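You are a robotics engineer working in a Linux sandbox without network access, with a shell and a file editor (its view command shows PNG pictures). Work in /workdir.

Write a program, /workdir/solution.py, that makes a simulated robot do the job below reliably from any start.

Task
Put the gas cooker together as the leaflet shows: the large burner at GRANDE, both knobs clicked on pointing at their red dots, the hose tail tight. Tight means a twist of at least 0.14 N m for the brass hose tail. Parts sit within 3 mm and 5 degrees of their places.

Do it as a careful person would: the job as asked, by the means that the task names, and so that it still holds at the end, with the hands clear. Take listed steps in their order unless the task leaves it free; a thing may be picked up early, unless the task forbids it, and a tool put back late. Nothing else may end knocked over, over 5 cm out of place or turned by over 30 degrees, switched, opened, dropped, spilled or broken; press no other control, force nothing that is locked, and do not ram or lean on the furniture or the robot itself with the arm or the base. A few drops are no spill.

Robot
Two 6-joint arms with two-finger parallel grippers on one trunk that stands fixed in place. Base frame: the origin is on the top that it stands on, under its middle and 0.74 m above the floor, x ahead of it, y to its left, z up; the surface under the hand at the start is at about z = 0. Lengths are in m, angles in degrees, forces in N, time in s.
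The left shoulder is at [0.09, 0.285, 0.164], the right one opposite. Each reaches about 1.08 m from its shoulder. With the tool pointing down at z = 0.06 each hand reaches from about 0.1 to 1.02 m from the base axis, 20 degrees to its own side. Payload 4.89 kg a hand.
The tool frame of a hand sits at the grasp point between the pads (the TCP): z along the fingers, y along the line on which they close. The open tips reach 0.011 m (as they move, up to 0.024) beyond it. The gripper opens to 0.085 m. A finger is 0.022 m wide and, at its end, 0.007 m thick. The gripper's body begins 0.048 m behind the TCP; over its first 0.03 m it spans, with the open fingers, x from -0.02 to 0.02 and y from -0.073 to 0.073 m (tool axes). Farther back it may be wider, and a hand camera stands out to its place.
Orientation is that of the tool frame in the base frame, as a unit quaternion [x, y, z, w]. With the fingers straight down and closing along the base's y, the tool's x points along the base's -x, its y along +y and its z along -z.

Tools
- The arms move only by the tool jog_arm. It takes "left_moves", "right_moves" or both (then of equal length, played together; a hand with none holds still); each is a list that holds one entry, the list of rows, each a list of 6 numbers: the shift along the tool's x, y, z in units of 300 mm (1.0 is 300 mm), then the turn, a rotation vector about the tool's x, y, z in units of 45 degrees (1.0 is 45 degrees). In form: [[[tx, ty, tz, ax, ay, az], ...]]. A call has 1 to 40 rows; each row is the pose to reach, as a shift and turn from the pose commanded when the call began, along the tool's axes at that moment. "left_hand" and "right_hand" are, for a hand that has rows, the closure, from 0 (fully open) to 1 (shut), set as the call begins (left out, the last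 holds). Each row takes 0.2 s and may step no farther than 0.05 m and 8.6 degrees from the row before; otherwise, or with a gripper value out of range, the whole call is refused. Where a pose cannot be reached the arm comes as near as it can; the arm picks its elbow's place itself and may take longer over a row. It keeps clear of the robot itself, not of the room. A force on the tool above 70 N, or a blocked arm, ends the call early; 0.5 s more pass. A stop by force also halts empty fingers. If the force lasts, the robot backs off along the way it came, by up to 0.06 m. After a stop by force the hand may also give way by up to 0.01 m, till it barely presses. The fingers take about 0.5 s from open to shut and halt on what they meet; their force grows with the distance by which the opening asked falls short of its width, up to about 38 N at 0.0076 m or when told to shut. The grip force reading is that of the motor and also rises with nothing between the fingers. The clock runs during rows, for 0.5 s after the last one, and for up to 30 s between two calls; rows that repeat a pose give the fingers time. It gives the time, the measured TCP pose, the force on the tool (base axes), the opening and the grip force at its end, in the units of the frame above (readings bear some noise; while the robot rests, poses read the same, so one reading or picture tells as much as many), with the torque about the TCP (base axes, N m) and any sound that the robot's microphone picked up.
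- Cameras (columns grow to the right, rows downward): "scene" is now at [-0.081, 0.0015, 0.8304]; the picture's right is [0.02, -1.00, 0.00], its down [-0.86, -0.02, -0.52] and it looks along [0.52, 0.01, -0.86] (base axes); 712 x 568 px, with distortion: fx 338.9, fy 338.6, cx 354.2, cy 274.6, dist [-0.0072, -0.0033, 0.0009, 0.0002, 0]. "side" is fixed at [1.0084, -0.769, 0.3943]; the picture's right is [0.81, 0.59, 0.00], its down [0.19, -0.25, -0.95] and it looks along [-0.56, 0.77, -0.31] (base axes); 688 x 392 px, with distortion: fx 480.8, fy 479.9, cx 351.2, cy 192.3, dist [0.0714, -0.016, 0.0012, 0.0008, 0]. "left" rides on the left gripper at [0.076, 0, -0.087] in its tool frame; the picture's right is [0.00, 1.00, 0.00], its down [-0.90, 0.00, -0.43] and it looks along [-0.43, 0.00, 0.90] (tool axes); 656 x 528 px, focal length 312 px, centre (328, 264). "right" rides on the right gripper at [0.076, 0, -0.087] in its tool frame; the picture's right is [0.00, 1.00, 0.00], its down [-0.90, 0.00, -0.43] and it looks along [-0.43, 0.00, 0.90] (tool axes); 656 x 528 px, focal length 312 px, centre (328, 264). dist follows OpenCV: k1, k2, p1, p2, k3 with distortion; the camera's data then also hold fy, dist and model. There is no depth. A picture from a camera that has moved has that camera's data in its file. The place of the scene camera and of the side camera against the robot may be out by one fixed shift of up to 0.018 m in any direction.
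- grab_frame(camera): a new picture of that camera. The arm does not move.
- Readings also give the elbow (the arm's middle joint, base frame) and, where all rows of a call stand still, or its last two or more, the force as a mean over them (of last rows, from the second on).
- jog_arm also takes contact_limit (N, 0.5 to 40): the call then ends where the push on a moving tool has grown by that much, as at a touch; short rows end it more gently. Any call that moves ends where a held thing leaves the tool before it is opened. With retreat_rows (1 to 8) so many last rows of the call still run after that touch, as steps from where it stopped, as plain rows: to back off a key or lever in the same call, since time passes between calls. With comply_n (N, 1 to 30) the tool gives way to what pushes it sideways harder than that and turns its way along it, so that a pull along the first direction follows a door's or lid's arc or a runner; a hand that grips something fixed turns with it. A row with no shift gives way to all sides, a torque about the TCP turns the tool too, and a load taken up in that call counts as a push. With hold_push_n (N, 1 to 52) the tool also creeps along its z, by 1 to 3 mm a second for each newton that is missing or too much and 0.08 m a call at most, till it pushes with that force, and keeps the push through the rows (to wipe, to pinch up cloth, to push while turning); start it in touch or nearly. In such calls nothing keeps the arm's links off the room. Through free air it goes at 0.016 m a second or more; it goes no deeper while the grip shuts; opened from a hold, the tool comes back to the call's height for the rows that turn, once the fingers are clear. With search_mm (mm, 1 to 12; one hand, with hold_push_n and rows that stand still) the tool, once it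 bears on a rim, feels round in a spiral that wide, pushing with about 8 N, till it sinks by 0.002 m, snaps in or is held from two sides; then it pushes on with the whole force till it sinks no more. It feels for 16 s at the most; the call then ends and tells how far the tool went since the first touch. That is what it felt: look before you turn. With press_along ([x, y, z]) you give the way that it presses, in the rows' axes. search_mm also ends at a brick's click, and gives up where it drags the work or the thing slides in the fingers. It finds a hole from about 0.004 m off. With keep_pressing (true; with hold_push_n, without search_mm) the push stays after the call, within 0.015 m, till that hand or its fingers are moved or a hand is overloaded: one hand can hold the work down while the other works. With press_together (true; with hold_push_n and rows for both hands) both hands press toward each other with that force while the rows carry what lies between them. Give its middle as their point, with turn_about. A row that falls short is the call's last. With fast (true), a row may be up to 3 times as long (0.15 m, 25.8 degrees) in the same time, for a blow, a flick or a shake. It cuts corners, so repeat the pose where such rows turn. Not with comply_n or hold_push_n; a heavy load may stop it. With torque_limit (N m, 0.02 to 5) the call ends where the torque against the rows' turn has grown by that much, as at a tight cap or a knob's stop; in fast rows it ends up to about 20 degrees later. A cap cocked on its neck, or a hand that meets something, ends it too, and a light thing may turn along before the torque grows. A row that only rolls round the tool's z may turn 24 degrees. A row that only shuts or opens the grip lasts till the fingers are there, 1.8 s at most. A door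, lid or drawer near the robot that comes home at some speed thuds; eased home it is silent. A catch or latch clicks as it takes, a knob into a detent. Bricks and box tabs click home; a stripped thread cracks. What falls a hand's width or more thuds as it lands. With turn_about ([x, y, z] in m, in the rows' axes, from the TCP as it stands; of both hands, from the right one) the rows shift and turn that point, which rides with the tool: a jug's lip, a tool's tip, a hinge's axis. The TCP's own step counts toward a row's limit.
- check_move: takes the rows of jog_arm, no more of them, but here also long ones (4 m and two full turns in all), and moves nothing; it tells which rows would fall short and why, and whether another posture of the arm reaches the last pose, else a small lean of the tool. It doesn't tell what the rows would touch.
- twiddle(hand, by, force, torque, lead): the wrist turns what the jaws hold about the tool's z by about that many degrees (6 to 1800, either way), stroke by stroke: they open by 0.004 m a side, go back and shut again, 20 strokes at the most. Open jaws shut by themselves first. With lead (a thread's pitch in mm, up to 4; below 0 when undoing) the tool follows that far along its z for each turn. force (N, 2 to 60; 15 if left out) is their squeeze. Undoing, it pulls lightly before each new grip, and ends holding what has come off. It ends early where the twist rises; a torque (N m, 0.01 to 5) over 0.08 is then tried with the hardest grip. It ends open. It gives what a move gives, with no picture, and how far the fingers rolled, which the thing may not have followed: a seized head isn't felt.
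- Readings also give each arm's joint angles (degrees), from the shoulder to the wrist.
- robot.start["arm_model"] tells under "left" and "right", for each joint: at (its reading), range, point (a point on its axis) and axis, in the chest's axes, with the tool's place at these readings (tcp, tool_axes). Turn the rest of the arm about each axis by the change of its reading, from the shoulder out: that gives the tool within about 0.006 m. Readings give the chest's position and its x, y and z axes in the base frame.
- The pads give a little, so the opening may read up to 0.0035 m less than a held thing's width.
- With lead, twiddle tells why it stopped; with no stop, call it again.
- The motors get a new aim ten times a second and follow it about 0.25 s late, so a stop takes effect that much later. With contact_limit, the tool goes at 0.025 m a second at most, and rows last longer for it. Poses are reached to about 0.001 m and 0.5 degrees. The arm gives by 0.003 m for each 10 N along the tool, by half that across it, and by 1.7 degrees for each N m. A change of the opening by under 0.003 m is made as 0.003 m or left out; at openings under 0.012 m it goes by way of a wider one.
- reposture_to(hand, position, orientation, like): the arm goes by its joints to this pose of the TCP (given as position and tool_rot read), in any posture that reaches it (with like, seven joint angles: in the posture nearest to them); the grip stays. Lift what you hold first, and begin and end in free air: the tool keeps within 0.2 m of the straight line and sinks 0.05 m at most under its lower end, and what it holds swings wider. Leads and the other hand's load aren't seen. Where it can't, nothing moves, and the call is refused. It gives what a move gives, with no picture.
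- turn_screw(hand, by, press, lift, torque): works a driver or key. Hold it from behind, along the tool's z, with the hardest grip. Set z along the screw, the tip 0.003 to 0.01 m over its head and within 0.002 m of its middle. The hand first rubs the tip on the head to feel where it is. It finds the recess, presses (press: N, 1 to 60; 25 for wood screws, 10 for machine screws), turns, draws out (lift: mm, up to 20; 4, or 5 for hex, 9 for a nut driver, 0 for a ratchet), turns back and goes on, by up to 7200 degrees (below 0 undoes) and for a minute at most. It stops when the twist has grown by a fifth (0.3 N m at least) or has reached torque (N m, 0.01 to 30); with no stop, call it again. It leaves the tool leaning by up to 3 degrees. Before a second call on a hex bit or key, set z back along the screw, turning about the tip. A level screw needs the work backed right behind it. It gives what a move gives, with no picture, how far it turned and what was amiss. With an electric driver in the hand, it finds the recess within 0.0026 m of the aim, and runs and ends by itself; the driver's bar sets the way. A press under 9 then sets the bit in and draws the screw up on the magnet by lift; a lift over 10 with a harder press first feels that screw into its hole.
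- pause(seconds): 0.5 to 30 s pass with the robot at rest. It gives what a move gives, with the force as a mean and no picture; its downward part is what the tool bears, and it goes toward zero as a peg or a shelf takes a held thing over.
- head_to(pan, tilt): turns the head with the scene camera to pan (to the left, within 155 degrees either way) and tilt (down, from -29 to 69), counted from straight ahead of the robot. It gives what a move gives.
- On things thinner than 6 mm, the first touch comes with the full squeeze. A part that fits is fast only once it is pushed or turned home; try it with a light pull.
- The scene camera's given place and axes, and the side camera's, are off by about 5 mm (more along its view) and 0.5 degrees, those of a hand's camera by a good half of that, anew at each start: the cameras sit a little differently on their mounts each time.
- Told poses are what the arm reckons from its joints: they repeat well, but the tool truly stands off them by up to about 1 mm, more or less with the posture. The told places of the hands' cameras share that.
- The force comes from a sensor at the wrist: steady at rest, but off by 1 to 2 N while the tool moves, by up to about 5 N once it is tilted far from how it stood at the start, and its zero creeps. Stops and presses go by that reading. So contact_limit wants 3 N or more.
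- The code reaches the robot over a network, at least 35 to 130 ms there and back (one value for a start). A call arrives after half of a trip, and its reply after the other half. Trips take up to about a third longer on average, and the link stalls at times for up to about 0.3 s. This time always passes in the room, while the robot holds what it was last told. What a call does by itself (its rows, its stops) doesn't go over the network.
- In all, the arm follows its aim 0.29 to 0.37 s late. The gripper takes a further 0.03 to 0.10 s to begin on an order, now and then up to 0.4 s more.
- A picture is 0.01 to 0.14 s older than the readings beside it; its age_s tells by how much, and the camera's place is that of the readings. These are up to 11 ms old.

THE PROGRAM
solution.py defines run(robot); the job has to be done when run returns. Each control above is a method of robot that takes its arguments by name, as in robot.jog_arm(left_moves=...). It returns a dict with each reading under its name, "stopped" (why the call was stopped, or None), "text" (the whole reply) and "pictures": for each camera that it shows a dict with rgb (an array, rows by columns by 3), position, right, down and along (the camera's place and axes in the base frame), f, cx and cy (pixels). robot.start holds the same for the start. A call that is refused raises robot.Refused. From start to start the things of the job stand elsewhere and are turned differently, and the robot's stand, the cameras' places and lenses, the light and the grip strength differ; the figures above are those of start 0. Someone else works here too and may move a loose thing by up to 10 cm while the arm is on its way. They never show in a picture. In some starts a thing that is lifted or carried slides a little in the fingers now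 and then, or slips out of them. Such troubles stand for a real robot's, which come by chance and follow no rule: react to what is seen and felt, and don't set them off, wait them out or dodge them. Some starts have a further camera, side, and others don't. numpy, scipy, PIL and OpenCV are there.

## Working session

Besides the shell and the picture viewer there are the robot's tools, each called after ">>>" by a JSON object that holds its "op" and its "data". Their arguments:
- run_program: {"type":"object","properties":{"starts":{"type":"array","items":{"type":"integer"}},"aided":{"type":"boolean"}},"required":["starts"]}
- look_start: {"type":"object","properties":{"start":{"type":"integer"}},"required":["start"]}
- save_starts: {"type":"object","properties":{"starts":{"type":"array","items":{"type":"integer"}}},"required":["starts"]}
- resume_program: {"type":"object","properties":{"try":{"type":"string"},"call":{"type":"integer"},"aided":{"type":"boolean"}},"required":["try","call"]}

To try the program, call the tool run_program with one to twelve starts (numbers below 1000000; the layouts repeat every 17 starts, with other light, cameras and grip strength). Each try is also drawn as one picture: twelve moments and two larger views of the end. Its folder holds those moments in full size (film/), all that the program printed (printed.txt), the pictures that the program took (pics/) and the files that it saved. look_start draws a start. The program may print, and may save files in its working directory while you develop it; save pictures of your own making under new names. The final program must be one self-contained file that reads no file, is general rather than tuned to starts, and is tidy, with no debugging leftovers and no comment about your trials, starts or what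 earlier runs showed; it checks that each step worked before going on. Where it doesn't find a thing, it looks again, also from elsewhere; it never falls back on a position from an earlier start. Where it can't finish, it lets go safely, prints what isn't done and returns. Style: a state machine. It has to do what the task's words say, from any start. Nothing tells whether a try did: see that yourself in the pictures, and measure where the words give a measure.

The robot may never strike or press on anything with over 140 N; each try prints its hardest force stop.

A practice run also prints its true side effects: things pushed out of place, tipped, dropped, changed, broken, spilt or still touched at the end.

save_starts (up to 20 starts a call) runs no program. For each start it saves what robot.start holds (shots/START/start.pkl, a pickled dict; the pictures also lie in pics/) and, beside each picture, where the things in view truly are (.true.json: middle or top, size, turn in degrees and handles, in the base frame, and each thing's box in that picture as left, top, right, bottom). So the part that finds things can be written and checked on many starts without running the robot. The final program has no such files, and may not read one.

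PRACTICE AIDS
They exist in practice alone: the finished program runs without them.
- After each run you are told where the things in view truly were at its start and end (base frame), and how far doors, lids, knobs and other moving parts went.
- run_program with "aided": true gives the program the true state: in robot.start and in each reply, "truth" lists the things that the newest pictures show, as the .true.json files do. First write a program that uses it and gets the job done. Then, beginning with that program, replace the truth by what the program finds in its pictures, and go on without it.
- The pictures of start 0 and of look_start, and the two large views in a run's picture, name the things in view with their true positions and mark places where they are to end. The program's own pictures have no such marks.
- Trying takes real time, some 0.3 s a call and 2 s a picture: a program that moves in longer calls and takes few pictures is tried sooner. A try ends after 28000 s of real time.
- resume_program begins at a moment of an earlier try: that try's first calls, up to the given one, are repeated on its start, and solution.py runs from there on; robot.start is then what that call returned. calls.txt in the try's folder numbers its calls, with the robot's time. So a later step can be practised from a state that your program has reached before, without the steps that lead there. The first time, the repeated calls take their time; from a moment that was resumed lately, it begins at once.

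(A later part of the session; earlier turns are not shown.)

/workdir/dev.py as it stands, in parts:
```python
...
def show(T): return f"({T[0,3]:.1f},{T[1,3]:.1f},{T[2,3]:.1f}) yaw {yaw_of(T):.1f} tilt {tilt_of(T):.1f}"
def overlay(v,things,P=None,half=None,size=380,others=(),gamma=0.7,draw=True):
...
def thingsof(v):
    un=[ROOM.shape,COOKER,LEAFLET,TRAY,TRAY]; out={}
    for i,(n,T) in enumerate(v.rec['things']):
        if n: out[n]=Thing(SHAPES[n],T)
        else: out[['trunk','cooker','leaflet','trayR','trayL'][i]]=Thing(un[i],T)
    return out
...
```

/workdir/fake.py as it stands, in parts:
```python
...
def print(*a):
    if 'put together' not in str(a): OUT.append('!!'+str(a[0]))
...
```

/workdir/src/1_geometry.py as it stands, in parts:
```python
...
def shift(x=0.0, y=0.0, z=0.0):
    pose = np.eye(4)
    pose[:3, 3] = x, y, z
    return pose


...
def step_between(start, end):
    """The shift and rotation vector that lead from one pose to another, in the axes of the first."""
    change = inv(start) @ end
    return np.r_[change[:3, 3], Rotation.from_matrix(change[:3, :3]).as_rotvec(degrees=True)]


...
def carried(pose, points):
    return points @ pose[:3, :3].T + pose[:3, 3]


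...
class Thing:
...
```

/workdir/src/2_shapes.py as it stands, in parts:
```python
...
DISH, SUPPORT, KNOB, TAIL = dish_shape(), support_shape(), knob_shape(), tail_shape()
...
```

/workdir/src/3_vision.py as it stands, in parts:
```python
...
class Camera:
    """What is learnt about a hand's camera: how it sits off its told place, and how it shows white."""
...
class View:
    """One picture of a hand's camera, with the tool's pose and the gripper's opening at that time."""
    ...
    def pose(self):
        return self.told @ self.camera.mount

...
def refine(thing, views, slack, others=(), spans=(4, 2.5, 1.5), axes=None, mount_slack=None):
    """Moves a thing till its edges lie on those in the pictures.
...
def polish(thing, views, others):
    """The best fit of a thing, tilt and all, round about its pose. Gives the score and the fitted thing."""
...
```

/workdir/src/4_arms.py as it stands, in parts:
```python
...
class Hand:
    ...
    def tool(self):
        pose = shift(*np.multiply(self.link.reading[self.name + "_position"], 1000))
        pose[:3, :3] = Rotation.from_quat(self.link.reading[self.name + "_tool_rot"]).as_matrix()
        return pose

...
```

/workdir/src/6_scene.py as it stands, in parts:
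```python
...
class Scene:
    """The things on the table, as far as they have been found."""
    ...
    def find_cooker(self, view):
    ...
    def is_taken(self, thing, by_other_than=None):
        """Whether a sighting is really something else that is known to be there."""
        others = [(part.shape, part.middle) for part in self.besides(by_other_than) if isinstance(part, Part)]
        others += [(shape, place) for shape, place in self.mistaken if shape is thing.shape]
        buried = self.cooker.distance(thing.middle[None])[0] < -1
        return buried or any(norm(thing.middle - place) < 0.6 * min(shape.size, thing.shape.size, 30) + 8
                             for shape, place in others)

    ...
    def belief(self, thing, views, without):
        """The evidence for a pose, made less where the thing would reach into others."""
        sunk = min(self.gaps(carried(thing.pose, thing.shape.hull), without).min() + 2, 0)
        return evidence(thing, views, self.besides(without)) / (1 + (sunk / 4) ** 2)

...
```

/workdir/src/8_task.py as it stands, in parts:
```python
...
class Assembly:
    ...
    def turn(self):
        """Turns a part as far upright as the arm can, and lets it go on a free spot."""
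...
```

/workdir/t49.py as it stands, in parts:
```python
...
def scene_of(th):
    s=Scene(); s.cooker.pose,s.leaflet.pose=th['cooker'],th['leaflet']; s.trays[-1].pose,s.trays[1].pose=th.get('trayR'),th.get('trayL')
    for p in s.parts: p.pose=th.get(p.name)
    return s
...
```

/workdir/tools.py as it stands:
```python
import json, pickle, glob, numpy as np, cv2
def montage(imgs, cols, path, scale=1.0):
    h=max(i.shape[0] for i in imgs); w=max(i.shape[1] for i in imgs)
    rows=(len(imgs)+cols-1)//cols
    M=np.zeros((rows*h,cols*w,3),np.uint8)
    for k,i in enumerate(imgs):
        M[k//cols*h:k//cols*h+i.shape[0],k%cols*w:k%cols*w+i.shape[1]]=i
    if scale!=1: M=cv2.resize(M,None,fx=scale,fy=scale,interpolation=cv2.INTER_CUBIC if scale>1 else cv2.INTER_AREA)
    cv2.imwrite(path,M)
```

>>> {"op": "run_program", "data": {"starts": [340,341,342,343,344,345,346,347,348,349,350,351]}}

```text
start 340: the program ran to its end; ended at 655 s after 324 calls; force stops 0; side effects: none; picture: runs/033_start340/film.png
truly, at the start (base frame, m): gas cooker body middle [0.502, -0.023, 0.04], turned 93.0 degrees; steel drip dish middle [0.573, -0.388, 0.01], turned 93.0 degrees; large burner head middle [0.535, -0.275, 0.017], turned 93.0 degrees; large brass flame ring middle [0.453, -0.28, 0.012], turned 93.0 degrees; large black burner cap middle [0.258, -0.308, 0.007], turned -151.0 degrees; black pan support middle [0.422, -0.401, 0.031], turned 93.0 degrees; steel drip dish middle [0.557, 0.34, 0.01], turned 90.0 degrees; small burner head middle [0.504, 0.243, 0.016], turned -57.0 degrees; small brass flame ring middle [0.443, 0.225, 0.012], turned 90.0 degrees; small black burner cap middle [0.302, 0.229, 0.009], turned 156.0 degrees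; black pan support middle [0.405, 0.344, 0.031], turned 90.0 degrees; black cooker knob middle [0.615, -0.266, 0.015], turned 73.0 degrees; black cooker knob middle [0.605, 0.22, 0.015], turned 110.0 degrees; brass hose tail middle [0.627, 0.278, 0.023], turned 90.0 degrees; small burner tray middle [0.485, 0.3, 0.007], turned 90.0 degrees; gas cooker leaflet middle [0.182, -0.032, 0.133], turned 85.0 degrees
truly, at the end (base frame, m): gas cooker body middle [0.502, -0.023, 0.04], turned 93.0 degrees; steel drip dish middle [0.498, -0.111, 0.072], turned 126.0 degrees; large burner head middle [0.498, -0.112, 0.079], turned 129.0 degrees; large brass flame ring middle [0.498, -0.111, 0.092], turned 126.0 degrees; large black burner cap middle [0.498, -0.111, 0.1], turned -118.0 degrees; black pan support middle [0.499, -0.11, 0.093], turned 94.0 degrees; steel drip dish middle [0.487, 0.064, 0.072], turned 64.0 degrees; small burner head middle [0.488, 0.064, 0.079], turned -83.0 degrees; small brass flame ring middle [0.488, 0.064, 0.092], turned 63.0 degrees; small black burner cap middle [0.488, 0.064, 0.1], turned 125.0 degrees; black pan support middle [0.487, 0.064, 0.093], turned 94.0 degrees; black cooker knob middle [0.604, -0.062, 0.079], turned 94.0 degrees; black cooker knob middle [0.598, 0.028, 0.079], turned 93.0 degrees; brass hose tail middle [0.378, 0.1, 0.087], turned 64.0 degrees
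The cooker is put together.

start 341: the program ran to its end; ended at 641 s after 294 calls; force stops 0; side effects: none; picture: runs/033_start341/film.png
truly, at the start (base frame, m): gas cooker body middle [0.5, -0.044, 0.04], turned 89.0 degrees; steel drip dish middle [0.541, -0.385, 0.01], turned 81.0 degrees; large burner head middle [0.525, -0.285, 0.017], turned 90.0 degrees; large brass flame ring middle [0.443, -0.285, 0.012], turned 90.0 degrees; large black burner cap middle [0.251, -0.292, 0.007], turned 142.0 degrees; black pan support middle [0.405, -0.404, 0.031], turned 90.0 degrees; steel drip dish middle [0.563, 0.326, 0.01], turned 91.0 degrees; small burner head middle [0.51, 0.183, 0.016], turned -101.0 degrees; small brass flame ring middle [0.452, 0.208, 0.012], turned 91.0 degrees; small black burner cap middle [0.35, 0.209, 0.013], turned 75.0 degrees; black pan support middle [0.411, 0.326, 0.031], turned 91.0 degrees; black cooker knob middle [0.605, -0.28, 0.015], turned 70.0 degrees; black cooker knob middle [0.614, 0.207, 0.015], turned 111.0 degrees; brass hose tail middle [0.635, 0.266, 0.023], turned 91.0 degrees; small burner tray middle [0.493, 0.284, 0.007], turned 91.0 degrees; gas cooker leaflet middle [0.177, -0.012, 0.133], turned 87.0 degrees
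truly, at the end (base frame, m): gas cooker body middle [0.5, -0.044, 0.04], turned 89.0 degrees; steel drip dish middle [0.489, -0.132, 0.072], turned 110.0 degrees; large burner head middle [0.49, -0.132, 0.079], turned 120.0 degrees; large brass flame ring middle [0.49, -0.131, 0.092], turned 119.0 degrees; large black burner cap middle [0.49, -0.132, 0.1], turned 142.0 degrees; black pan support middle [0.49, -0.131, 0.093], turned 89.0 degrees; steel drip dish middle [0.491, 0.044, 0.072], turned 61.0 degrees; small burner head middle [0.492, 0.044, 0.079], turned -131.0 degrees; small brass flame ring middle [0.492, 0.045, 0.092], turned 61.0 degrees; small black burner cap middle [0.491, 0.045, 0.1], turned 77.0 degrees; black pan support middle [0.491, 0.044, 0.093], turned 89.0 degrees; black cooker knob middle [0.598, -0.09, 0.079], turned 90.0 degrees; black cooker knob middle [0.599, 0.0, 0.079], turned 90.0 degrees; brass hose tail middle [0.384, 0.087, 0.087], turned 65.0 degrees
The cooker is put together.

start 342: the program ran to its end; ended at 683 s after 307 calls; force stops 0; side effects: none; picture: runs/033_start342/film.png
truly, at the start (base frame, m): gas cooker body middle [0.468, -0.04, 0.04], turned 92.0 degrees; steel drip dish middle [0.569, -0.417, 0.01], turned 58.0 degrees; large burner head middle [0.525, -0.285, 0.017], turned 90.0 degrees; large brass flame ring middle [0.443, -0.285, 0.012], turned 90.0 degrees; large black burner cap middle [0.363, -0.285, 0.012], turned 90.0 degrees; black pan support middle [0.405, -0.404, 0.031], turned 90.0 degrees; steel drip dish middle [0.557, 0.34, 0.01], turned 90.0 degrees; small burner head middle [0.545, 0.234, 0.016], turned -155.0 degrees; small brass flame ring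 middle [0.42, 0.246, 0.012], turned -171.0 degrees; small black burner cap middle [0.334, 0.225, 0.013], turned -10.0 degrees; black pan support middle [0.405, 0.344, 0.031], turned 90.0 degrees; black cooker knob middle [0.605, -0.28, 0.015], turned 70.0 degrees; black cooker knob middle [0.605, 0.22, 0.015], turned 110.0 degrees; brass hose tail middle [0.627, 0.278, 0.023], turned 90.0 degrees; large burner tray middle [0.485, -0.36, 0.007], turned 90.0 degrees; small burner tray middle [0.485, 0.3, 0.007], turned 90.0 degrees
truly, at the end (base frame, m): gas cooker body middle [0.468, -0.04, 0.04], turned 92.0 degrees; steel drip dish middle [0.462, -0.128, 0.072], turned 89.0 degrees; large burner head middle [0.462, -0.129, 0.079], turned 123.0 degrees; large brass flame ring middle [0.462, -0.129, 0.092], turned 122.0 degrees; large black burner cap middle [0.462, -0.129, 0.1], turned 92.0 degrees; black pan support middle [0.462, -0.128, 0.093], turned 92.0 degrees; steel drip dish middle [0.455, 0.048, 0.072], turned 63.0 degrees; small burner head middle [0.456, 0.048, 0.079], turned 177.0 degrees; small brass flame ring middle [0.456, 0.048, 0.092], turned 162.0 degrees; small black burner cap middle [0.456, 0.048, 0.1], turned -39.0 degrees; black pan support middle [0.456, 0.047, 0.093], turned 92.0 degrees; black cooker knob middle [0.568, -0.081, 0.079], turned 92.0 degrees; black cooker knob middle [0.565, 0.009, 0.079], turned 92.0 degrees; brass hose tail middle [0.346, 0.086, 0.087], turned 65.0 degrees
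The cooker is put together.

start 343: the program ran to its end; ended at 718 s after 324 calls; force stops 0; side effects: none; picture: runs/033_start343/film.png
truly, at the start (base frame, m): gas cooker body middle [0.457, -0.033, 0.04], turned -85.0 degrees; steel drip dish middle [0.557, -0.4, 0.01], turned 90.0 degrees; large burner head middle [0.525, -0.285, 0.017], turned 90.0 degrees; large brass flame ring middle [0.443, -0.285, 0.012], turned 90.0 degrees; large black burner cap middle [0.363, -0.285, 0.012], turned 90.0 degrees; black pan support middle [0.405, -0.404, 0.031], turned 90.0 degrees; steel drip dish middle [0.557, 0.34, 0.01], turned 90.0 degrees; small burner head middle [0.501, 0.199, 0.016], turned -8.0 degrees; small brass flame ring middle [0.443, 0.225, 0.012], turned 90.0 degrees; small black burner cap middle [0.306, 0.255, 0.009], turned -87.0 degrees; black pan support middle [0.405, 0.344, 0.031], turned 90.0 degrees; black cooker knob middle [0.605, -0.28, 0.015], turned 70.0 degrees; black cooker knob middle [0.605, 0.22, 0.015], turned 110.0 degrees; brass hose tail middle [0.627, 0.278, 0.023], turned 90.0 degrees; small burner tray middle [0.485, 0.3, 0.007], turned 90.0 degrees; large burner tray middle [0.485, -0.36, 0.007], turned 90.0 degrees
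truly, at the end (base frame, m): gas cooker body middle [0.457, -0.033, 0.04], turned -85.0 degrees; steel drip dish middle [0.458, 0.056, 0.072], turned 154.0 degrees; large burner head middle [0.459, 0.056, 0.079], turned 121.0 degrees; large brass flame ring middle [0.46, 0.056, 0.092], turned 118.0 degrees; large black burner cap middle [0.46, 0.056, 0.1], turned 124.0 degrees; black pan support middle [0.459, 0.056, 0.093], turned -175.0 degrees; steel drip dish middle [0.474, -0.12, 0.072], turned 34.0 degrees; small burner head middle [0.473, -0.12, 0.079], turned -36.0 degrees; small brass flame ring middle [0.473, -0.119, 0.092], turned 65.0 degrees; small black burner cap middle [0.474, -0.119, 0.1], turned -84.0 degrees; black pan support middle [0.473, -0.12, 0.093], turned 4.0 degrees; black cooker knob middle [0.355, 0.004, 0.079], turned -85.0 degrees; black cooker knob middle [0.362, -0.085, 0.079], turned -85.0 degrees; brass hose tail middle [0.584, -0.153, 0.087], turned 65.0 degrees
The cooker is put together.

start 344: the program ran to its end; ended at 720 s after 328 calls; force stops 0; side effects: none; picture: runs/033_start344/film.png
truly, at the start (base frame, m): gas cooker body middle [0.508, -0.081, 0.04], turned 3.0 degrees; steel drip dish middle [0.562, -0.497, 0.01], turned 91.0 degrees; large burner head middle [0.527, -0.383, 0.017], turned 91.0 degrees; large brass flame ring middle [0.446, -0.385, 0.012], turned 91.0 degrees; large black burner cap middle [0.247, -0.429, 0.007], turned 43.0 degrees; black pan support middle [0.41, -0.505, 0.031], turned 91.0 degrees; steel drip dish middle [0.568, 0.233, 0.01], turned 91.0 degrees; small burner head middle [0.538, 0.118, 0.017], turned 91.0 degrees; small brass flame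 ring middle [0.456, 0.116, 0.012], turned 91.0 degrees; small black burner cap middle [0.279, 0.139, 0.007], turned 23.0 degrees; black pan support middle [0.416, 0.235, 0.031], turned 91.0 degrees; black cooker knob middle [0.607, -0.376, 0.015], turned 71.0 degrees; black cooker knob middle [0.618, 0.114, 0.015], turned 111.0 degrees; brass hose tail middle [0.639, 0.172, 0.023], turned 91.0 degrees; small burner tray middle [0.496, 0.192, 0.007], turned 91.0 degrees; gas cooker leaflet middle [0.203, -0.124, 0.133], turned 91.0 degrees
truly, at the end (base frame, m): gas cooker body middle [0.508, -0.081, 0.04], turned 3.0 degrees; steel drip dish middle [0.419, -0.077, 0.072], turned 155.0 degrees; large burner head middle [0.42, -0.077, 0.079], turned 125.0 degrees; large brass flame ring middle [0.419, -0.077, 0.092], turned 124.0 degrees; large black burner cap middle [0.42, -0.077, 0.1], turned 106.0 degrees; black pan support middle [0.42, -0.077, 0.093], turned -177.0 degrees; steel drip dish middle [0.595, -0.067, 0.072], turned 64.0 degrees; small burner head middle [0.595, -0.066, 0.079], turned 64.0 degrees; small brass flame ring middle [0.595, -0.066, 0.092], turned 94.0 degrees; small black burner cap middle [0.594, -0.066, 0.1], turned -3.0 degrees; black pan support middle [0.595, -0.066, 0.093], turned 94.0 degrees; black cooker knob middle [0.469, -0.182, 0.079], turned 3.0 degrees; black cooker knob middle [0.559, -0.177, 0.079], turned 4.0 degrees; brass hose tail middle [0.63, 0.044, 0.087], turned 97.0 degrees
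The cooker is put together.

start 345: the program ran to its end; ended at 624 s after 295 calls; force stops 0; side effects: none; picture: runs/033_start345/film.png
truly, at the start (base frame, m): gas cooker body middle [0.466, -0.024, 0.04], turned 87.0 degrees; steel drip dish middle [0.557, -0.4, 0.01], turned 90.0 degrees; large burner head middle [0.525, -0.285, 0.017], turned 90.0 degrees; large brass flame ring middle [0.423, -0.288, 0.012], turned -99.0 degrees; large black burner cap middle [0.303, -0.296, 0.01], turned 108.0 degrees; black pan support middle [0.405, -0.404, 0.031], turned 90.0 degrees; steel drip dish middle [0.557, 0.34, 0.01], turned 90.0 degrees; small burner head middle [0.525, 0.225, 0.017], turned 90.0 degrees; small brass flame ring middle [0.443, 0.225, 0.012], turned 90.0 degrees; small black burner cap middle [0.363, 0.225, 0.012], turned 90.0 degrees; black pan support middle [0.405, 0.344, 0.031], turned 90.0 degrees; black cooker knob middle [0.605, -0.28, 0.015], turned 70.0 degrees; black cooker knob middle [0.605, 0.22, 0.015], turned 110.0 degrees; brass hose tail middle [0.627, 0.278, 0.023], turned 90.0 degrees; small burner tray middle [0.485, 0.3, 0.007], turned 90.0 degrees; large burner tray middle [0.485, -0.36, 0.007], turned 90.0 degrees
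truly, at the end (base frame, m): gas cooker body middle [0.466, -0.024, 0.04], turned 87.0 degrees; steel drip dish middle [0.451, -0.111, 0.072], turned 118.0 degrees; large burner head middle [0.452, -0.111, 0.079], turned 117.0 degrees; large brass flame ring middle [0.452, -0.11, 0.092], turned -73.0 degrees; large black burner cap middle [0.452, -0.11, 0.1], turned 136.0 degrees; black pan support middle [0.451, -0.112, 0.093], turned 87.0 degrees; steel drip dish middle [0.461, 0.064, 0.072], turned 57.0 degrees; small burner head middle [0.461, 0.064, 0.079], turned 57.0 degrees; small brass flame ring middle [0.462, 0.064, 0.092], turned 87.0 degrees; small black burner cap middle [0.461, 0.064, 0.1], turned 57.0 degrees; black pan support middle [0.461, 0.064, 0.093], turned 87.0 degrees; black cooker knob middle [0.562, -0.074, 0.079], turned 87.0 degrees; black cooker knob middle [0.567, 0.015, 0.079], turned 87.0 degrees; brass hose tail middle [0.356, 0.112, 0.087], turned 57.0 degrees
The cooker is put together.

start 346: the program ran to its end; ended at 653 s after 288 calls; force stops 0; side effects: none; picture: runs/033_start346/film.png
truly, at the start (base frame, m): gas cooker body middle [0.506, -0.077, 0.04], turned 177.0 degrees; steel drip dish middle [0.557, -0.4, 0.01], turned 90.0 degrees; large burner head middle [0.525, -0.285, 0.017], turned 90.0 degrees; large brass flame ring middle [0.443, -0.285, 0.012], turned 90.0 degrees; large black burner cap middle [0.363, -0.285, 0.012], turned 90.0 degrees; black pan support middle [0.405, -0.404, 0.031], turned 90.0 degrees; steel drip dish middle [0.557, 0.34, 0.01], turned 90.0 degrees; small burner head middle [0.488, 0.228, 0.016], turned -31.0 degrees; small brass flame ring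 middle [0.504, 0.162, 0.008], turned -176.0 degrees; small black burner cap middle [0.344, 0.205, 0.013], turned 85.0 degrees; black pan support middle [0.405, 0.344, 0.031], turned 90.0 degrees; black cooker knob middle [0.605, -0.28, 0.015], turned 70.0 degrees; black cooker knob middle [0.605, 0.22, 0.015], turned 110.0 degrees; brass hose tail middle [0.627, 0.278, 0.023], turned 90.0 degrees; small burner tray middle [0.485, 0.3, 0.007], turned 90.0 degrees; large burner tray middle [0.485, -0.36, 0.007], turned 90.0 degrees
truly, at the end (base frame, m): gas cooker body middle [0.506, -0.076, 0.04], turned 177.0 degrees; steel drip dish middle [0.593, -0.091, 0.072], turned 117.0 degrees; large burner head middle [0.593, -0.09, 0.079], turned 117.0 degrees; large brass flame ring middle [0.594, -0.09, 0.092], turned 117.0 degrees; large black burner cap middle [0.593, -0.09, 0.1], turned 117.0 degrees; black pan support middle [0.594, -0.091, 0.093], turned 87.0 degrees; steel drip dish middle [0.416, -0.081, 0.072], turned 27.0 degrees; small burner head middle [0.417, -0.082, 0.079], turned -62.0 degrees; small brass flame ring middle [0.417, -0.082, 0.092], turned 160.0 degrees; small black burner cap middle [0.418, -0.081, 0.1], turned 52.0 degrees; black pan support middle [0.417, -0.081, 0.093], turned -3.0 degrees; black cooker knob middle [0.556, 0.02, 0.079], turned 177.0 degrees; black cooker knob middle [0.466, 0.024, 0.079], turned 177.0 degrees; brass hose tail middle [0.37, -0.187, 0.087], turned 38.0 degrees
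The cooker is put together.

start 347: the program ran to its end; ended at 663 s after 301 calls; force stops 0; side effects: none; picture: runs/033_start347/film.png
truly, at the start (base frame, m): gas cooker body middle [0.461, -0.044, 0.04], turned 88.0 degrees; steel drip dish middle [0.557, -0.4, 0.01], turned 90.0 degrees; large burner head middle [0.525, -0.285, 0.017], turned 90.0 degrees; large brass flame ring middle [0.443, -0.285, 0.012], turned 90.0 degrees; large black burner cap middle [0.301, -0.322, 0.01], turned -96.0 degrees; black pan support middle [0.405, -0.404, 0.031], turned 90.0 degrees; steel drip dish middle [0.563, 0.342, 0.01], turned 92.0 degrees; small burner head middle [0.531, 0.204, 0.017], turned 44.0 degrees; small brass flame ring middle [0.459, 0.233, 0.012], turned -75.0 degrees; small black burner cap middle [0.386, 0.24, 0.011], turned -63.0 degrees; black pan support middle [0.411, 0.342, 0.031], turned 92.0 degrees; black cooker knob middle [0.605, -0.28, 0.015], turned 70.0 degrees; black cooker knob middle [0.614, 0.223, 0.015], turned 112.0 degrees; brass hose tail middle [0.635, 0.282, 0.023], turned 92.0 degrees; small burner tray middle [0.492, 0.3, 0.007], turned 92.0 degrees; large burner tray middle [0.485, -0.36, 0.007], turned 90.0 degrees
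truly, at the end (base frame, m): gas cooker body middle [0.461, -0.044, 0.04], turned 88.0 degrees; steel drip dish middle [0.448, -0.132, 0.072], turned 118.0 degrees; large burner head middle [0.449, -0.131, 0.079], turned 118.0 degrees; large brass flame ring middle [0.449, -0.131, 0.092], turned 119.0 degrees; large black burner cap middle [0.449, -0.131, 0.1], turned -69.0 degrees; black pan support middle [0.45, -0.132, 0.093], turned 88.0 degrees; steel drip dish middle [0.454, 0.044, 0.072], turned 61.0 degrees; small burner head middle [0.455, 0.044, 0.079], turned 13.0 degrees; small black burner cap middle [0.454, 0.044, 0.1], turned -94.0 degrees; black pan support middle [0.455, 0.044, 0.093], turned 88.0 degrees; black cooker knob middle [0.558, -0.092, 0.079], turned 88.0 degrees; black cooker knob middle [0.561, -0.002, 0.079], turned 89.0 degrees; brass hose tail middle [0.347, 0.089, 0.087], turned 6.0 degrees
The cooker is put together.

start 348: the program ran to its end; ended at 663 s after 306 calls; force stops 0; side effects: none; picture: runs/033_start348/film.png
truly, at the start (base frame, m): gas cooker body middle [0.509, -0.026, 0.04], turned 94.0 degrees; steel drip dish middle [0.557, -0.4, 0.01], turned 90.0 degrees; large burner head middle [0.525, -0.285, 0.017], turned 90.0 degrees; large brass flame ring middle [0.443, -0.285, 0.012], turned 90.0 degrees; large black burner cap middle [0.259, -0.308, 0.007], turned 70.0 degrees; black pan support middle [0.405, -0.404, 0.031], turned 90.0 degrees; steel drip dish middle [0.557, 0.34, 0.01], turned 90.0 degrees; small burner head middle [0.525, 0.225, 0.017], turned 90.0 degrees; small brass flame ring middle [0.423, 0.244, 0.012], turned 151.0 degrees; small black burner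 cap middle [0.344, 0.21, 0.011], turned -13.0 degrees; black pan support middle [0.405, 0.344, 0.031], turned 90.0 degrees; black cooker knob middle [0.605, -0.28, 0.015], turned 70.0 degrees; black cooker knob middle [0.605, 0.22, 0.015], turned 110.0 degrees; brass hose tail middle [0.627, 0.278, 0.023], turned 90.0 degrees; small burner tray middle [0.485, 0.3, 0.007], turned 90.0 degrees; large burner tray middle [0.485, -0.36, 0.007], turned 90.0 degrees
truly, at the end (base frame, m): gas cooker body middle [0.509, -0.026, 0.04], turned 94.0 degrees; steel drip dish middle [0.507, -0.115, 0.072], turned 125.0 degrees; large burner head middle [0.507, -0.115, 0.079], turned 125.0 degrees; large brass flame ring middle [0.506, -0.115, 0.092], turned 124.0 degrees; large black burner cap middle [0.506, -0.114, 0.1], turned 104.0 degrees; black pan support middle [0.507, -0.115, 0.093], turned 95.0 degrees; steel drip dish middle [0.492, 0.061, 0.072], turned 64.0 degrees; small burner head middle [0.493, 0.061, 0.079], turned 65.0 degrees; small brass flame ring middle [0.493, 0.061, 0.092], turned 125.0 degrees; small black burner cap middle [0.494, 0.061, 0.1], turned -5.0 degrees; black pan support middle [0.493, 0.06, 0.093], turned 95.0 degrees; black cooker knob middle [0.611, -0.063, 0.079], turned 95.0 degrees; black cooker knob middle [0.604, 0.026, 0.079], turned 95.0 degrees; brass hose tail middle [0.382, 0.094, 0.087], turned 66.0 degrees
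The cooker is put together.

start 349: the program ran to its end; ended at 624 s after 287 calls; force stops 0; side effects: none; picture: runs/033_start349/film.png
truly, at the start (base frame, m): gas cooker body middle [0.471, -0.023, 0.04], turned 93.0 degrees; steel drip dish middle [0.554, -0.402, 0.01], turned 88.0 degrees; large burner head middle [0.526, -0.286, 0.017], turned 88.0 degrees; large brass flame ring middle [0.444, -0.284, 0.012], turned 88.0 degrees; large black burner cap middle [0.364, -0.281, 0.012], turned 88.0 degrees; black pan support middle [0.402, -0.402, 0.031], turned 88.0 degrees; steel drip dish middle [0.557, 0.34, 0.01], turned 90.0 degrees; small burner head middle [0.525, 0.225, 0.017], turned 90.0 degrees; small brass flame ring middle [0.443, 0.225, 0.012], turned 90.0 degrees; small black burner cap middle [0.274, 0.259, 0.007], turned 158.0 degrees; black pan support middle [0.405, 0.344, 0.031], turned 90.0 degrees; black cooker knob middle [0.606, -0.284, 0.015], turned 68.0 degrees; black cooker knob middle [0.605, 0.22, 0.015], turned 110.0 degrees; brass hose tail middle [0.627, 0.278, 0.023], turned 90.0 degrees; small burner tray middle [0.485, 0.3, 0.007], turned 90.0 degrees; large burner tray middle [0.483, -0.36, 0.007], turned 88.0 degrees
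truly, at the end (base frame, m): gas cooker body middle [0.471, -0.023, 0.04], turned 93.0 degrees; steel drip dish middle [0.467, -0.112, 0.072], turned 120.0 degrees; large burner head middle [0.467, -0.112, 0.079], turned 121.0 degrees; large brass flame ring middle [0.466, -0.112, 0.092], turned 121.0 degrees; large black burner cap middle [0.467, -0.112, 0.1], turned 120.0 degrees; black pan support middle [0.467, -0.112, 0.093], turned 93.0 degrees; steel drip dish middle [0.458, 0.065, 0.072], turned 62.0 degrees; small burner head middle [0.457, 0.064, 0.079], turned 64.0 degrees; small brass flame ring middle [0.458, 0.064, 0.092], turned 63.0 degrees; small black burner cap middle [0.459, 0.064, 0.1], turned 133.0 degrees; black pan support middle [0.459, 0.064, 0.093], turned 93.0 degrees; black cooker knob middle [0.572, -0.063, 0.079], turned 93.0 degrees; black cooker knob middle [0.568, 0.027, 0.079], turned 93.0 degrees; brass hose tail middle [0.348, 0.101, 0.087], turned 67.0 degrees
The cooker is put together.

start 350: the program ran to its end; ended at 777 s after 349 calls; force stops 0; side effects: none; picture: runs/033_start350/film.png
truly, at the start (base frame, m): gas cooker body middle [0.498, -0.078, 0.04], turned 94.0 degrees; steel drip dish middle [0.557, -0.45, 0.01], turned 90.0 degrees; large burner head middle [0.525, -0.335, 0.017], turned 90.0 degrees; large brass flame ring middle [0.443, -0.335, 0.012], turned 90.0 degrees; large black burner cap middle [0.363, -0.335, 0.012], turned 90.0 degrees; black pan support middle [0.405, -0.454, 0.031], turned 90.0 degrees; steel drip dish middle [0.557, 0.29, 0.01], turned 90.0 degrees; small burner head middle [0.525, 0.175, 0.017], turned 90.0 degrees; small brass flame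 ring middle [0.471, 0.156, 0.013], turned 180.0 degrees; small black burner cap middle [0.306, 0.169, 0.009], turned 12.0 degrees; black pan support middle [0.405, 0.294, 0.031], turned 90.0 degrees; black cooker knob middle [0.605, -0.33, 0.015], turned 70.0 degrees; black cooker knob middle [0.605, 0.17, 0.015], turned 110.0 degrees; brass hose tail middle [0.627, 0.228, 0.023], turned 90.0 degrees; small burner tray middle [0.485, 0.25, 0.007], turned 90.0 degrees; large burner tray middle [0.485, -0.41, 0.007], turned 90.0 degrees
truly, at the end (base frame, m): gas cooker body middle [0.498, -0.078, 0.04], turned 94.0 degrees; steel drip dish middle [0.495, -0.166, 0.072], turned 124.0 degrees; large burner head middle [0.495, -0.167, 0.079], turned 124.0 degrees; large brass flame ring middle [0.495, -0.167, 0.092], turned 123.0 degrees; large black burner cap middle [0.495, -0.166, 0.1], turned 139.0 degrees; black pan support middle [0.496, -0.167, 0.093], turned 95.0 degrees; steel drip dish middle [0.482, 0.01, 0.072], turned 65.0 degrees; small burner head middle [0.483, 0.009, 0.079], turned 64.0 degrees; small brass flame ring middle [0.482, 0.009, 0.092], turned 153.0 degrees; small black burner cap middle [0.482, 0.01, 0.1], turned -15.0 degrees; black pan support middle [0.483, 0.01, 0.093], turned 94.0 degrees; black cooker knob middle [0.6, -0.116, 0.079], turned 94.0 degrees; black cooker knob middle [0.594, -0.026, 0.079], turned 94.0 degrees; brass hose tail middle [0.372, 0.044, 0.087], turned 73.0 degrees
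carry, the large burner cap: stopped in row 7 (right hand): the held thing left the tool; the commanded pose is now the measured one
The cooker is put together.

start 351: the program ran to its end; ended at 800 s after 238 calls; force stops 0; side effects: none; picture: runs/033_start351/film.png
truly, at the start (base frame, m): gas cooker body middle [0.461, -0.019, 0.04], turned 92.0 degrees; steel drip dish middle [0.557, -0.4, 0.01], turned 90.0 degrees; large burner head middle [0.525, -0.285, 0.017], turned 90.0 degrees; large brass flame ring middle [0.443, -0.285, 0.012], turned 90.0 degrees; large black burner cap middle [0.257, -0.303, 0.007], turned -81.0 degrees; black pan support middle [0.405, -0.404, 0.031], turned 90.0 degrees; steel drip dish middle [0.557, 0.34, 0.01], turned 90.0 degrees; small burner head middle [0.525, 0.225, 0.017], turned 90.0 degrees; small brass flame ring middle [0.452, 0.234, 0.012], turned -175.0 degrees; small black burner cap middle [0.363, 0.225, 0.012], turned 90.0 degrees; black pan support middle [0.405, 0.344, 0.031], turned 90.0 degrees; black cooker knob middle [0.605, -0.28, 0.015], turned 70.0 degrees; black cooker knob middle [0.605, 0.22, 0.015], turned 110.0 degrees; brass hose tail middle [0.627, 0.278, 0.023], turned 90.0 degrees; small burner tray middle [0.485, 0.3, 0.007], turned 90.0 degrees; large burner tray middle [0.485, -0.36, 0.007], turned 90.0 degrees
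truly, at the end (base frame, m): gas cooker body middle [0.461, -0.019, 0.04], turned 92.0 degrees; steel drip dish middle [0.455, -0.108, 0.072], turned 122.0 degrees; large burner head middle [0.525, -0.285, 0.017], turned 90.0 degrees; large brass flame ring middle [0.443, -0.285, 0.012], turned 90.0 degrees; large black burner cap middle [0.257, -0.303, 0.007], turned -81.0 degrees; black pan support middle [0.405, -0.404, 0.031], turned 90.0 degrees; steel drip dish middle [0.526, 0.214, 0.031], turned 78.0 degrees; small burner head middle [0.526, 0.226, 0.017], turned 90.0 degrees; small brass flame ring middle [0.452, 0.234, 0.012], turned -175.0 degrees; small black burner cap middle [0.363, 0.225, 0.012], turned 90.0 degrees; black pan support middle [0.405, 0.344, 0.031], turned 90.0 degrees; black cooker knob middle [0.605, -0.28, 0.015], turned 70.0 degrees; black cooker knob middle [0.605, 0.22, 0.015], turned 110.0 degrees; brass hose tail middle [0.627, 0.278, 0.023], turned 90.0 degrees
carry, the small burner's drip dish: stopped in row 6 (left hand): the held thing left the tool; the commanded pose is now the measured one
approach, the small burner's drip dish: it has been moved
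approach, the small burner's drip dish: it has been moved
approach, the small burner's drip dish: it has been moved
approach, the small burner's drip dish: it has been moved
find, the small burner's drip dish: it is not where it was seen
approach, the small burner's drip dish: it has been moved
approach, the small burner's drip dish: it has been moved
approach, the small burner's drip dish: it has been moved
find, the small burner's drip dish: it is not where it was seen
approach, the small burner's drip dish: it has been moved
approach, the small burner's drip dish: it has been moved
Not done: the small burner's drip dish, the small burner head, the large burner head, the large flame ring, the small flame ring, the small burner cap, the large burner cap, the large burner's pan support, the small burner's pan support, the large burner's knob, the small burner's knob, the hose tail
```

```bash
cd /workdir && cp solution.py bak/solution_033.py && ls runs/033_start351 runs/033_start351/pics | head -30; ls runs/033_start351/pics | wc -l; sed -n 55,110p runs/033_start351/calls.txt | tr '\n' ';'; df -h /workdir | tail -1
```

```text
runs/033_start351:
calls.txt
film
film.png
pics
printed.txt
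solution.py

runs/033_start351/pics:
000_left.json
000_left.png
000_right.json
000_right.png
000_scene.json
000_scene.png
000_side.json
000_side.png
004_right.json
004_right.png
006_right.json
006_right.png
009_right.json
009_right.png
011_right.json
011_right.png
014_right.json
014_right.png
016_right.json
016_right.png
019_right.json
206
55 107.6 s jog_arm;56 111.6 s jog_arm;57 111.7 s grab_frame;58 113.9 s jog_arm;59 114.0 s grab_frame;60 116.8 s jog_arm;61 119.3 s jog_arm;62 120.9 s jog_arm;63 122.4 s jog_arm;64 123.9 s jog_arm;65 126.0 s jog_arm;66 128.2 s jog_arm;67 130.0 s jog_arm;68 130.1 s grab_frame;69 132.3 s jog_arm;70 132.4 s grab_frame;71 135.7 s jog_arm;72 135.8 s grab_frame;73 156.3 s jog_arm;74 156.4 s grab_frame;75 159.7 s jog_arm;76 159.8 s grab_frame;77 163.1 s jog_arm;78 163.2 s grab_frame;79 182.5 s jog_arm;80 182.6 s grab_frame;81 185.9 s jog_arm;82 186.0 s grab_frame;83 189.2 s jog_arm;84 189.3 s grab_frame;85 210.2 s jog_arm;86 210.2 s grab_frame;87 213.5 s jog_arm;88 213.6 s grab_frame;89 216.7 s jog_arm;90 216.8 s grab_frame;91 230.0 s jog_arm;92 230.1 s grab_frame;93 233.4 s jog_arm;94 233.5 s grab_frame;95 236.8 s jog_arm;96 236.9 s grab_frame;97 255.2 s jog_arm;98 255.3 s grab_frame;99 258.6 s jog_arm;100 258.7 s grab_frame;101 262.4 s jog_arm;102 262.5 s grab_frame;103 275.1 s jog_arm;104 275.2 s grab_frame;105 282.0 s jog_arm;106 282.1 s grab_frame;107 293.4 s jog_arm;108 293.4 s grab_frame;109 300.0 s jog_arm;110 302.2 s jog_arm;/dev/vda        252G  8.2G   73G  11% /
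```

View /workdir/runs/033_start351/film.png

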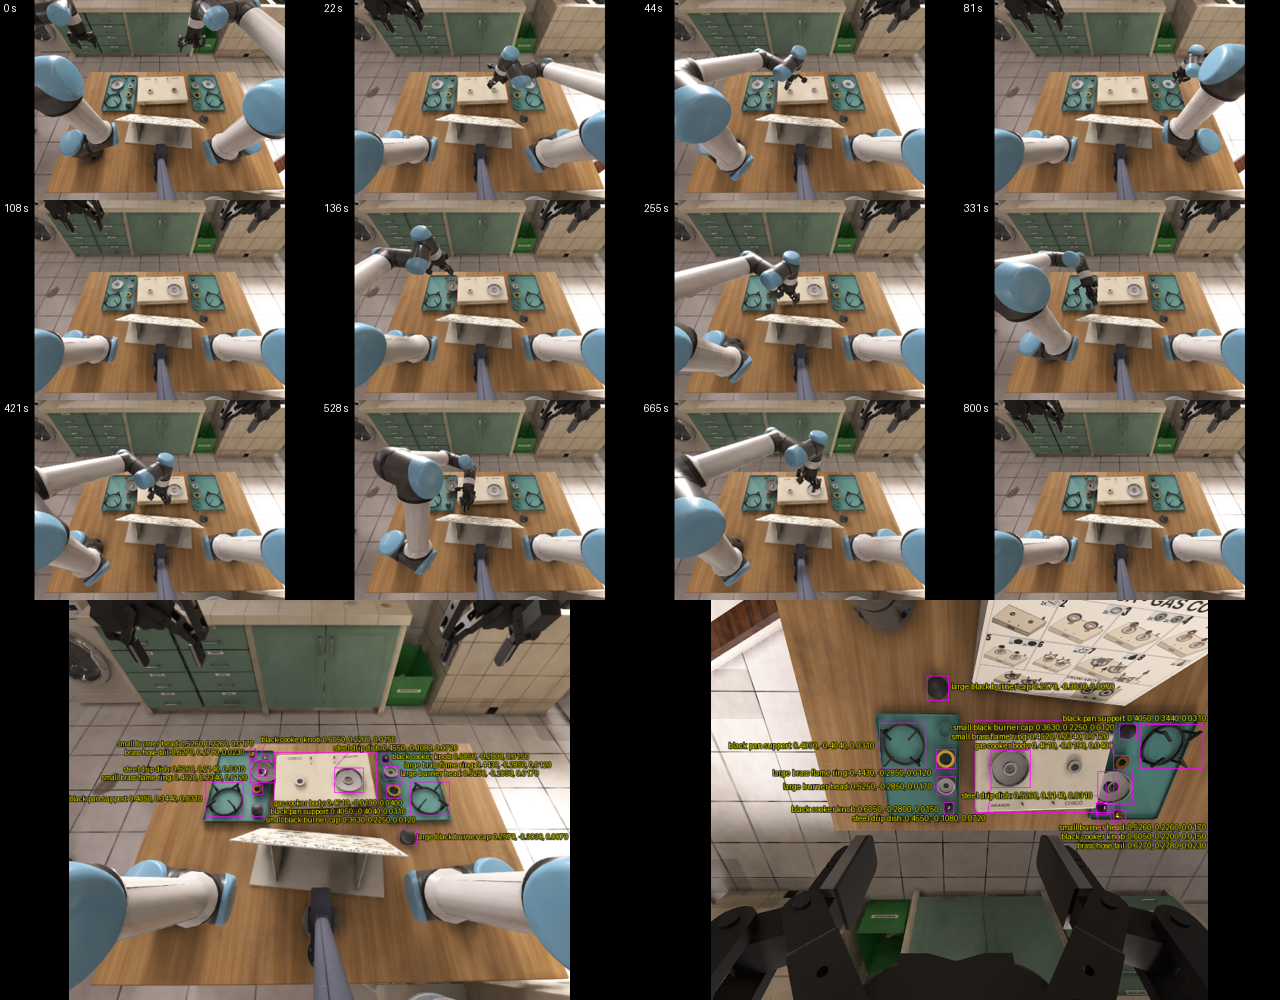

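```bash
cd /workdir && cat t49.py mkset.py hook_drop.py; cat runs/033_start351/pics/068_left.json; echo; sed -n 1,30p t11.py
```

```text
from dev import *
import sys,dev
D=pickle.load(open('seekset.pkl','rb'))
def mk(s):
    v=View.__new__(View); v.camera=Camera(s['mount'],s['white']); v.tool=s['tool']; v.gripper=Thing(Shape(gripper_boxes(s['opening'])),s['tool'])
    v.image=cv2.imdecode(s['png'],1).astype(np.float32); v.focal=s['focal']; v.middle=s['middle']; v.told=s['told']; v.maps={}; return v
def scene_of(th):
    s=Scene(); s.cooker.pose,s.leaflet.pose=th['cooker'],th['leaflet']; s.trays[-1].pose,s.trays[1].pose=th.get('trayR'),th.get('trayL')
    for p in s.parts: p.pose=th.get(p.name)
    return s
def work(a):
    i,neg=a; d=D[i]; s=scene_of(d['things']); p=[q for q in s.parts if q.name==d['name']][0]; x=[mk(r) for r in d['recs']]; ref=d['ref']
    if ref is None: return f'{i} no ref'
    if neg: s.mistaken.append((p.shape,carried(ref,p.shape.middle)))
    B=[]; lk=s.likeliest; s.likeliest=lambda *a:(B.append(lk(*a)),B[-1])[1]
    p.pose=None; t0=time.time(); ok=s.find_tumbled(p,x,d['mid']+(2.2,2.2,0),d['radius']).belief>CERTAIN; b=B[-1] if B else None
    if b is None: return f'{i} {neg} nothing'
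    o=s.besides(p); same=norm(ref[:3,2]-b.pose[:3,2])<0.2 and apart(ref,b.pose)<5
    return (f"{i} {'NEG' if neg else ''} {d['name'].split()[-1]} {'yes' if ok else 'NOT'} {'ok' if same else 'DIFF %.0f %.0f'%(norm(b.middle-carried(ref,p.shape.middle)),norm((d['mid']-ref[:3,3])[:2]))} t{tilt_of(b.pose):.0f} b{s.belief(b,x,p):.2f} m{match(b,x,o):.2f} "
       +' '.join(f'{match(b,[v],o):.2f}' for v in x)+f" gap{s.gaps(carried(b.pose,p.shape.hull),p).min():.0f} {time.time()-t0:.0f}s")
if __name__=='__main__':
    import multiprocessing as mp; cv2.setNumThreads(1)
    neg=sys.argv[1]=='neg'; idx=list(map(int,sys.argv[2:])) or range(len(D))
    with mp.Pool(2) as pool:
        for l in pool.imap(work,[(i,neg) for i in idx],1): print(l,flush=True)
from dev import *
import os
RES=pickle.load(open('tumbled_ref.pkl','rb')); D=[]; C=[]
def rec(v): return v.rec
for k in (9,11,15):
    g={}
    for v in loadviews(f'020_start{k}'):
        if v.rec['state'].startswith('SEEK'): g.setdefault(v.rec['state'][5:],[]).append(v)
    done=[]
    for n,x in g.items():
        things={a:t.pose for a,t in thingsof(x[0]).items()}; mid=things[n][:3,3]
        for m in done: things[m]=RES.get((k,m))
        done.append(n); D.append(dict(run=k,name=n,recs=[v.rec for v in x],things=things,mid=mid,ref=RES.get((k,n)),radius=170))
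def aim(v):
    d=v.tool[:3,:3]@carried(turn(y=-11),np.array([0,0,1.])); e=v.pose[:3,3]; return e+d*(30-e[2])/d[2]
for d in sorted(glob.glob('runs/02[2789]_start*')):
    if not os.path.exists(d+'/views.pkl') or 'find_tumbled' not in open(d+'/log.txt').read(): continue
    V=loadviews(os.path.basename(d))
    for i,v in enumerate(V):
        st=v.rec['state']
        if st.startswith('SEEK') and not V[i-1].rec['state'].startswith('SEEK'):
            n=st[5:]; j=next((j for j in range(i,len(V)) if V[j].rec['state']=='APPROACH '+n),None)
            if d.endswith('136') and i>45: j=79
            if j is None: continue
            D.append(dict(run=d[5:],i=i,name=n,recs=[w.rec for w in V[i:i+3]],things={a:t.pose for a,t in thingsof(v).items()},mid=aim(v),ref=thingsof(V[j])[n].pose,radius=170))
            C.append(dict(D[-1],recs=[w.rec for w in V[i+3:i+6]],mid=thingsof(V[i+3])[n].middle,radius=20))
pickle.dump(D+C,open('seekset.pkl','wb')); print(len(D))
def run(robot):
    a=_A[0]=Assembly(robot); p=a.pilot; s=a.scene
    rng=np.random.default_rng(int(abs(robot.start['left_position'][0])*1e4))
    try:
        a.survey()
        order=[q for sh in (SUPPORT,DISH) for q in s.parts if q.shape is sh]
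        order+=[q for q in s.parts if q.shape not in (SUPPORT,DISH)]
        for part in order:
            side=int(np.sign(part.pose[1,3])); a.part=part
            y0=s.trays[side].pose[1,3]
            spot={SUPPORT:(390,y0+side*210),DISH:(460,side*75+s.cooker.pose[1,3]),KNOB:(530,y0-side*50),TAIL:(500,y0+side*190)}.get(part.shape)
            if spot is None: spot={'head':(540,y0+side*50),'ring':(450,y0+side*60),'cap':(380,y0+side*50)}[part.name.split()[-1]]
            try:
                p.use(p.hands['left' if side>0 else 'right'])
                a.find(); a.approach(); a.take()
                th=rng.choice([75,95,115,115]); opts=[]
                for yaw in range(0,360,15):
                    for sg in (1,-1):
                        for h in (60,90,120,150):
                            for t in (th,th-20):
                                T=turn(z=yaw)@DOWN@turn(y=sg*t); c=carried(T@p.hold,part.shape.edges[:,:3].mean(0))
                                T=shift(spot[0]-c[0],spot[1]-c[1],h+(66 if part.shape is DISH else 0))@T
                                opts.append((h/30+(th-t)/4+p.effort(T)/200,T))
                c,T=cheapest(opts,lambda T,_:p.passing_risk(T,85)+p.risk(T,85,part,10),20)
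                p.travel(T); _log('DROP tilt',tilt_of(T@p.hold),T[2,3]); p.load=None; a.hand.grip(85); a.hand.straight(shift(z=60)@a.hand.tool@shift(z=-40))
                part.pose=shift(*spot,66 if part.shape is DISH else 3); _ST[0]='SEEK '+part.name
                for yaw,slant in ((0,0),(70,25),(-70,25)):
                    p.look_at(part.pose[:3,3],300,slant,[yaw,yaw+20,yaw-20])
                _log('TRUTH',[t for t in a.link.reading.get('truth',[]) if part.name.split()[-1] in t['name']])
            except Trouble as t:
                _log('  TROUBLE',t); p.load=None
                try: a.hand.grip(85); a.hand.straight(shift(z=60)@a.hand.tool)
                except Trouble: pass
    finally: pickle.dump(_SH,open('views.pkl','wb'))

exec(open('t8.py').read().split("import sys")[0].replace("print(q,r.start","0 and print(q,r.start"))
import sys
def parts_of_risk(p,tool,opening):
    h=p.hand; posture=h.posture(tool,-5)
    if posture is None: return 'unreach'
    pads, rest = (carried(tool, skin) for skin in gripper_skin(round(opening)))
    arm, other = h.body(posture), p.other(h)
    oa = other_body(other, tuple(other.tool.ravel().round(1)))
    between = norm(arm[:, None, :3] - oa[:, :3], axis=2) - arm[:, 3:] - oa[:, 3]
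    out=[]
    for t in p.scene.known():
        nm=getattr(t,'name',None) or {id(ROOM):'room',id(p.scene.leaflet):'leaflet',id(p.scene.cooker):'cooker'}.get(id(t),'tray')
        for lab,pts,rad in (('pad',pads,0),('rest',rest,0),('arm',arm[:,:3],arm[:,3])):
            g=t.distance(pts)-rad
            if g.min()<10: out.append(f'{nm}/{lab}{g.argmin()} {g.min():.0f}')
    if between.min()<25: out.append(f'other {between.min():.0f}')
    return out
if __name__=='__main__':
  for k in map(int,sys.argv[1:]):
    a=setup(k); a.leaflet_home=a.scene.leaflet.pose[1,3]
    rd=dict(r.start); a.link.reading=rd
    for h in a.pilot.hands.values(): rd[h.name+'_position']=h.rest[:3,3]/1000; rd[h.name+'_tool_rot']=[0,1,0,0]
    s=a.next(); print(k,s,a.slide_by,show(a.scene.leaflet.pose))
    h,g=a.pilot.choose_leaflet_grip(a.slide_by or 40); p=a.pilot; p.hand=h
    goal=g@shift(z=-45); print(h.name,show(goal),h.posture(goal),p.passing_risk(goal,85),parts_of_risk(p,goal,85))
    for height in CRUISE_HEIGHTS:
        up,across,down=p.route(h.tool,goal,height)
        ps=up[3::3] + across[::-3] + down[:-3:3]; rs=[p.passing_risk(q,85) for q in ps]; i=np.argmax(rs)
        print(height,len(up),len(across),len(down),round(rs[i],1),show(ps[i]),parts_of_risk(p,ps[i],85))
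def restore(run,idx=-1):cat: runs/033_start351/pics/068_left.json: No such file or directory
```

```bash
cd /workdir && ls runs/033_start351/pics/*.png | xargs -n1 basename | head -48 | tr '\n' ' '; cat runs/033_start351/pics/069_left.json; echo; sed -n 60,90p fake.py
```

```text
000_left.png 000_right.png 000_scene.png 000_side.png 004_right.png 006_right.png 009_right.png 011_right.png 014_right.png 016_right.png 019_right.png 023_left.png 026_left.png 028_left.png 031_left.png 033_left.png 036_left.png 038_left.png 041_left.png 045_right.png 048_right.png 050_right.png 053_right.png 062_right.png 069_right.png 073_left.png 076_left.png 087_left.png 089_left.png 092_left.png 095_left.png 097_left.png 099_left.png 102_left.png 104_left.png 106_left.png 109_left.png 111_left.png 113_left.png 116_left.png 118_left.png 120_left.png 123_left.png 125_left.png 127_left.png 130_left.png 132_left.png 135_left.png 
import dev; dev.cheapest=cheapest; dev.refine=refine; dev.edge_fits=edge_fits; dev.print=print
for k in map(int,sys.argv[1:]):
    t0=time.time(); OUT.clear(); f=Fake(); b=setup(k); a=Assembly(f); f.a=a; a.scene=a.pilot.scene=b.scene
    for h in a.pilot.hands.values(): f.rd[h.name+'_position']=h.rest[:3,3]/1000; f.rd[h.name+'_tool_rot']=[0,1,0,0]
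    a.link.reading=f.rd; a.run()
    builtins.print(k,' '.join(OUT),'| rows',f.rows,'cpu',round(time.time()-t0),flush=True)xargs: basename: terminated by signal 13
cat: runs/033_start351/pics/069_left.json: No such file or directory
```

```bash
cd /workdir && cat runs/033_start351/pics/087_left.json | tr -d ' \n'; echo; cat > t55.py <<'E'
from dev import *
rec0=pickle.load(open('runs/031_start147/views.pkl','rb'))
r=[x for x in rec0 if x['state']=="APPROACH the small burner's drip dish"][0]
CAM=inv(r['tool'])@r['told']; cam=Camera()
def ld(n):
    f=f'runs/033_start351/pics/{n:03d}_left'; j=json.load(open(f+'.json')); j['rgb']=cv2.imread(f+'.png')[...,::-1]
    v=View(j,cam,np.eye(4),85); v.tool=v.told@inv(CAM); v.gripper.pose=v.tool; return v
s=Scene(); s.find_cooker(ld(23))
refine(s.cooker,[ld(n) for n in (28,31,33,36,38)],(5,5,.01,.01,.01,1),(),(14,10,6,4,2.5,1.5,1.5),mount_slack=(3,3,3,.4,.4,.4)); print(show(s.cooker.pose),step_between(np.eye(4),cam.mount))
class W: rec=r
things={a:t.pose for a,t in thingsof(W).items()}; things['cooker']=s.cooker.pose; n="the small burner's drip dish"; del things[n]
V=[ld(k) for k in (87,89,92)]
def aim(v):
    d=v.tool[:3,:3]@carried(turn(y=-11),np.array([0,0,1.])); e=v.pose[:3,3]; return e+d*(30-e[2])/d[2]
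sc,b=polish(Thing(DISH,shift(526,214,25)),V,[]); print(sc,show(b.pose),b.middle)
recs=[dict(mount=cam.mount,white=cam.white,tool=v.tool,opening=85,png=cv2.imencode('.png',np.uint8(v.image))[1],focal=v.focal,middle=v.middle,told=v.told) for v in V]
D=pickle.load(open('seekset.pkl','rb')); D=[d for d in D if d['run']!='351']+[dict(run='351',name=n,recs=recs,things=things,mid=aim(V[0]),ref=b.pose,radius=170)]; pickle.dump(D,open('seekset.pkl','wb')); print(len(D)-1)
from t49 import scene_of
s=scene_of(things); print('taken',s.is_taken(b),'belief',s.belief(b,V,s.parts[1]))
cv2.imwrite('view/a351.png',np.hstack([overlay(v,[b],half=110) for v in V]))
E
python3 t55.py
```

```text
{"position":[0.5017,0.1788,0.3482],"right":[0.0021,1.0,-0.0049],"down":[0.9674,-0.0008,0.2533],"along":[0.2533,-0.0052,-0.9674],"f":312.0,"cx":328.0,"cy":264.0,"age_s":0.048}
(477.9,-18.5,0.0) yaw 92.1 tilt 0.0 [ 0.71  1.3  -1.04 -0.24  0.23  0.03]
0.7637763913321123 (526.4,215.6,25.7) yaw 0.1 tilt 20.6 [526.51 213.46  31.25]
67
taken True belief 1.3994732065222624
```

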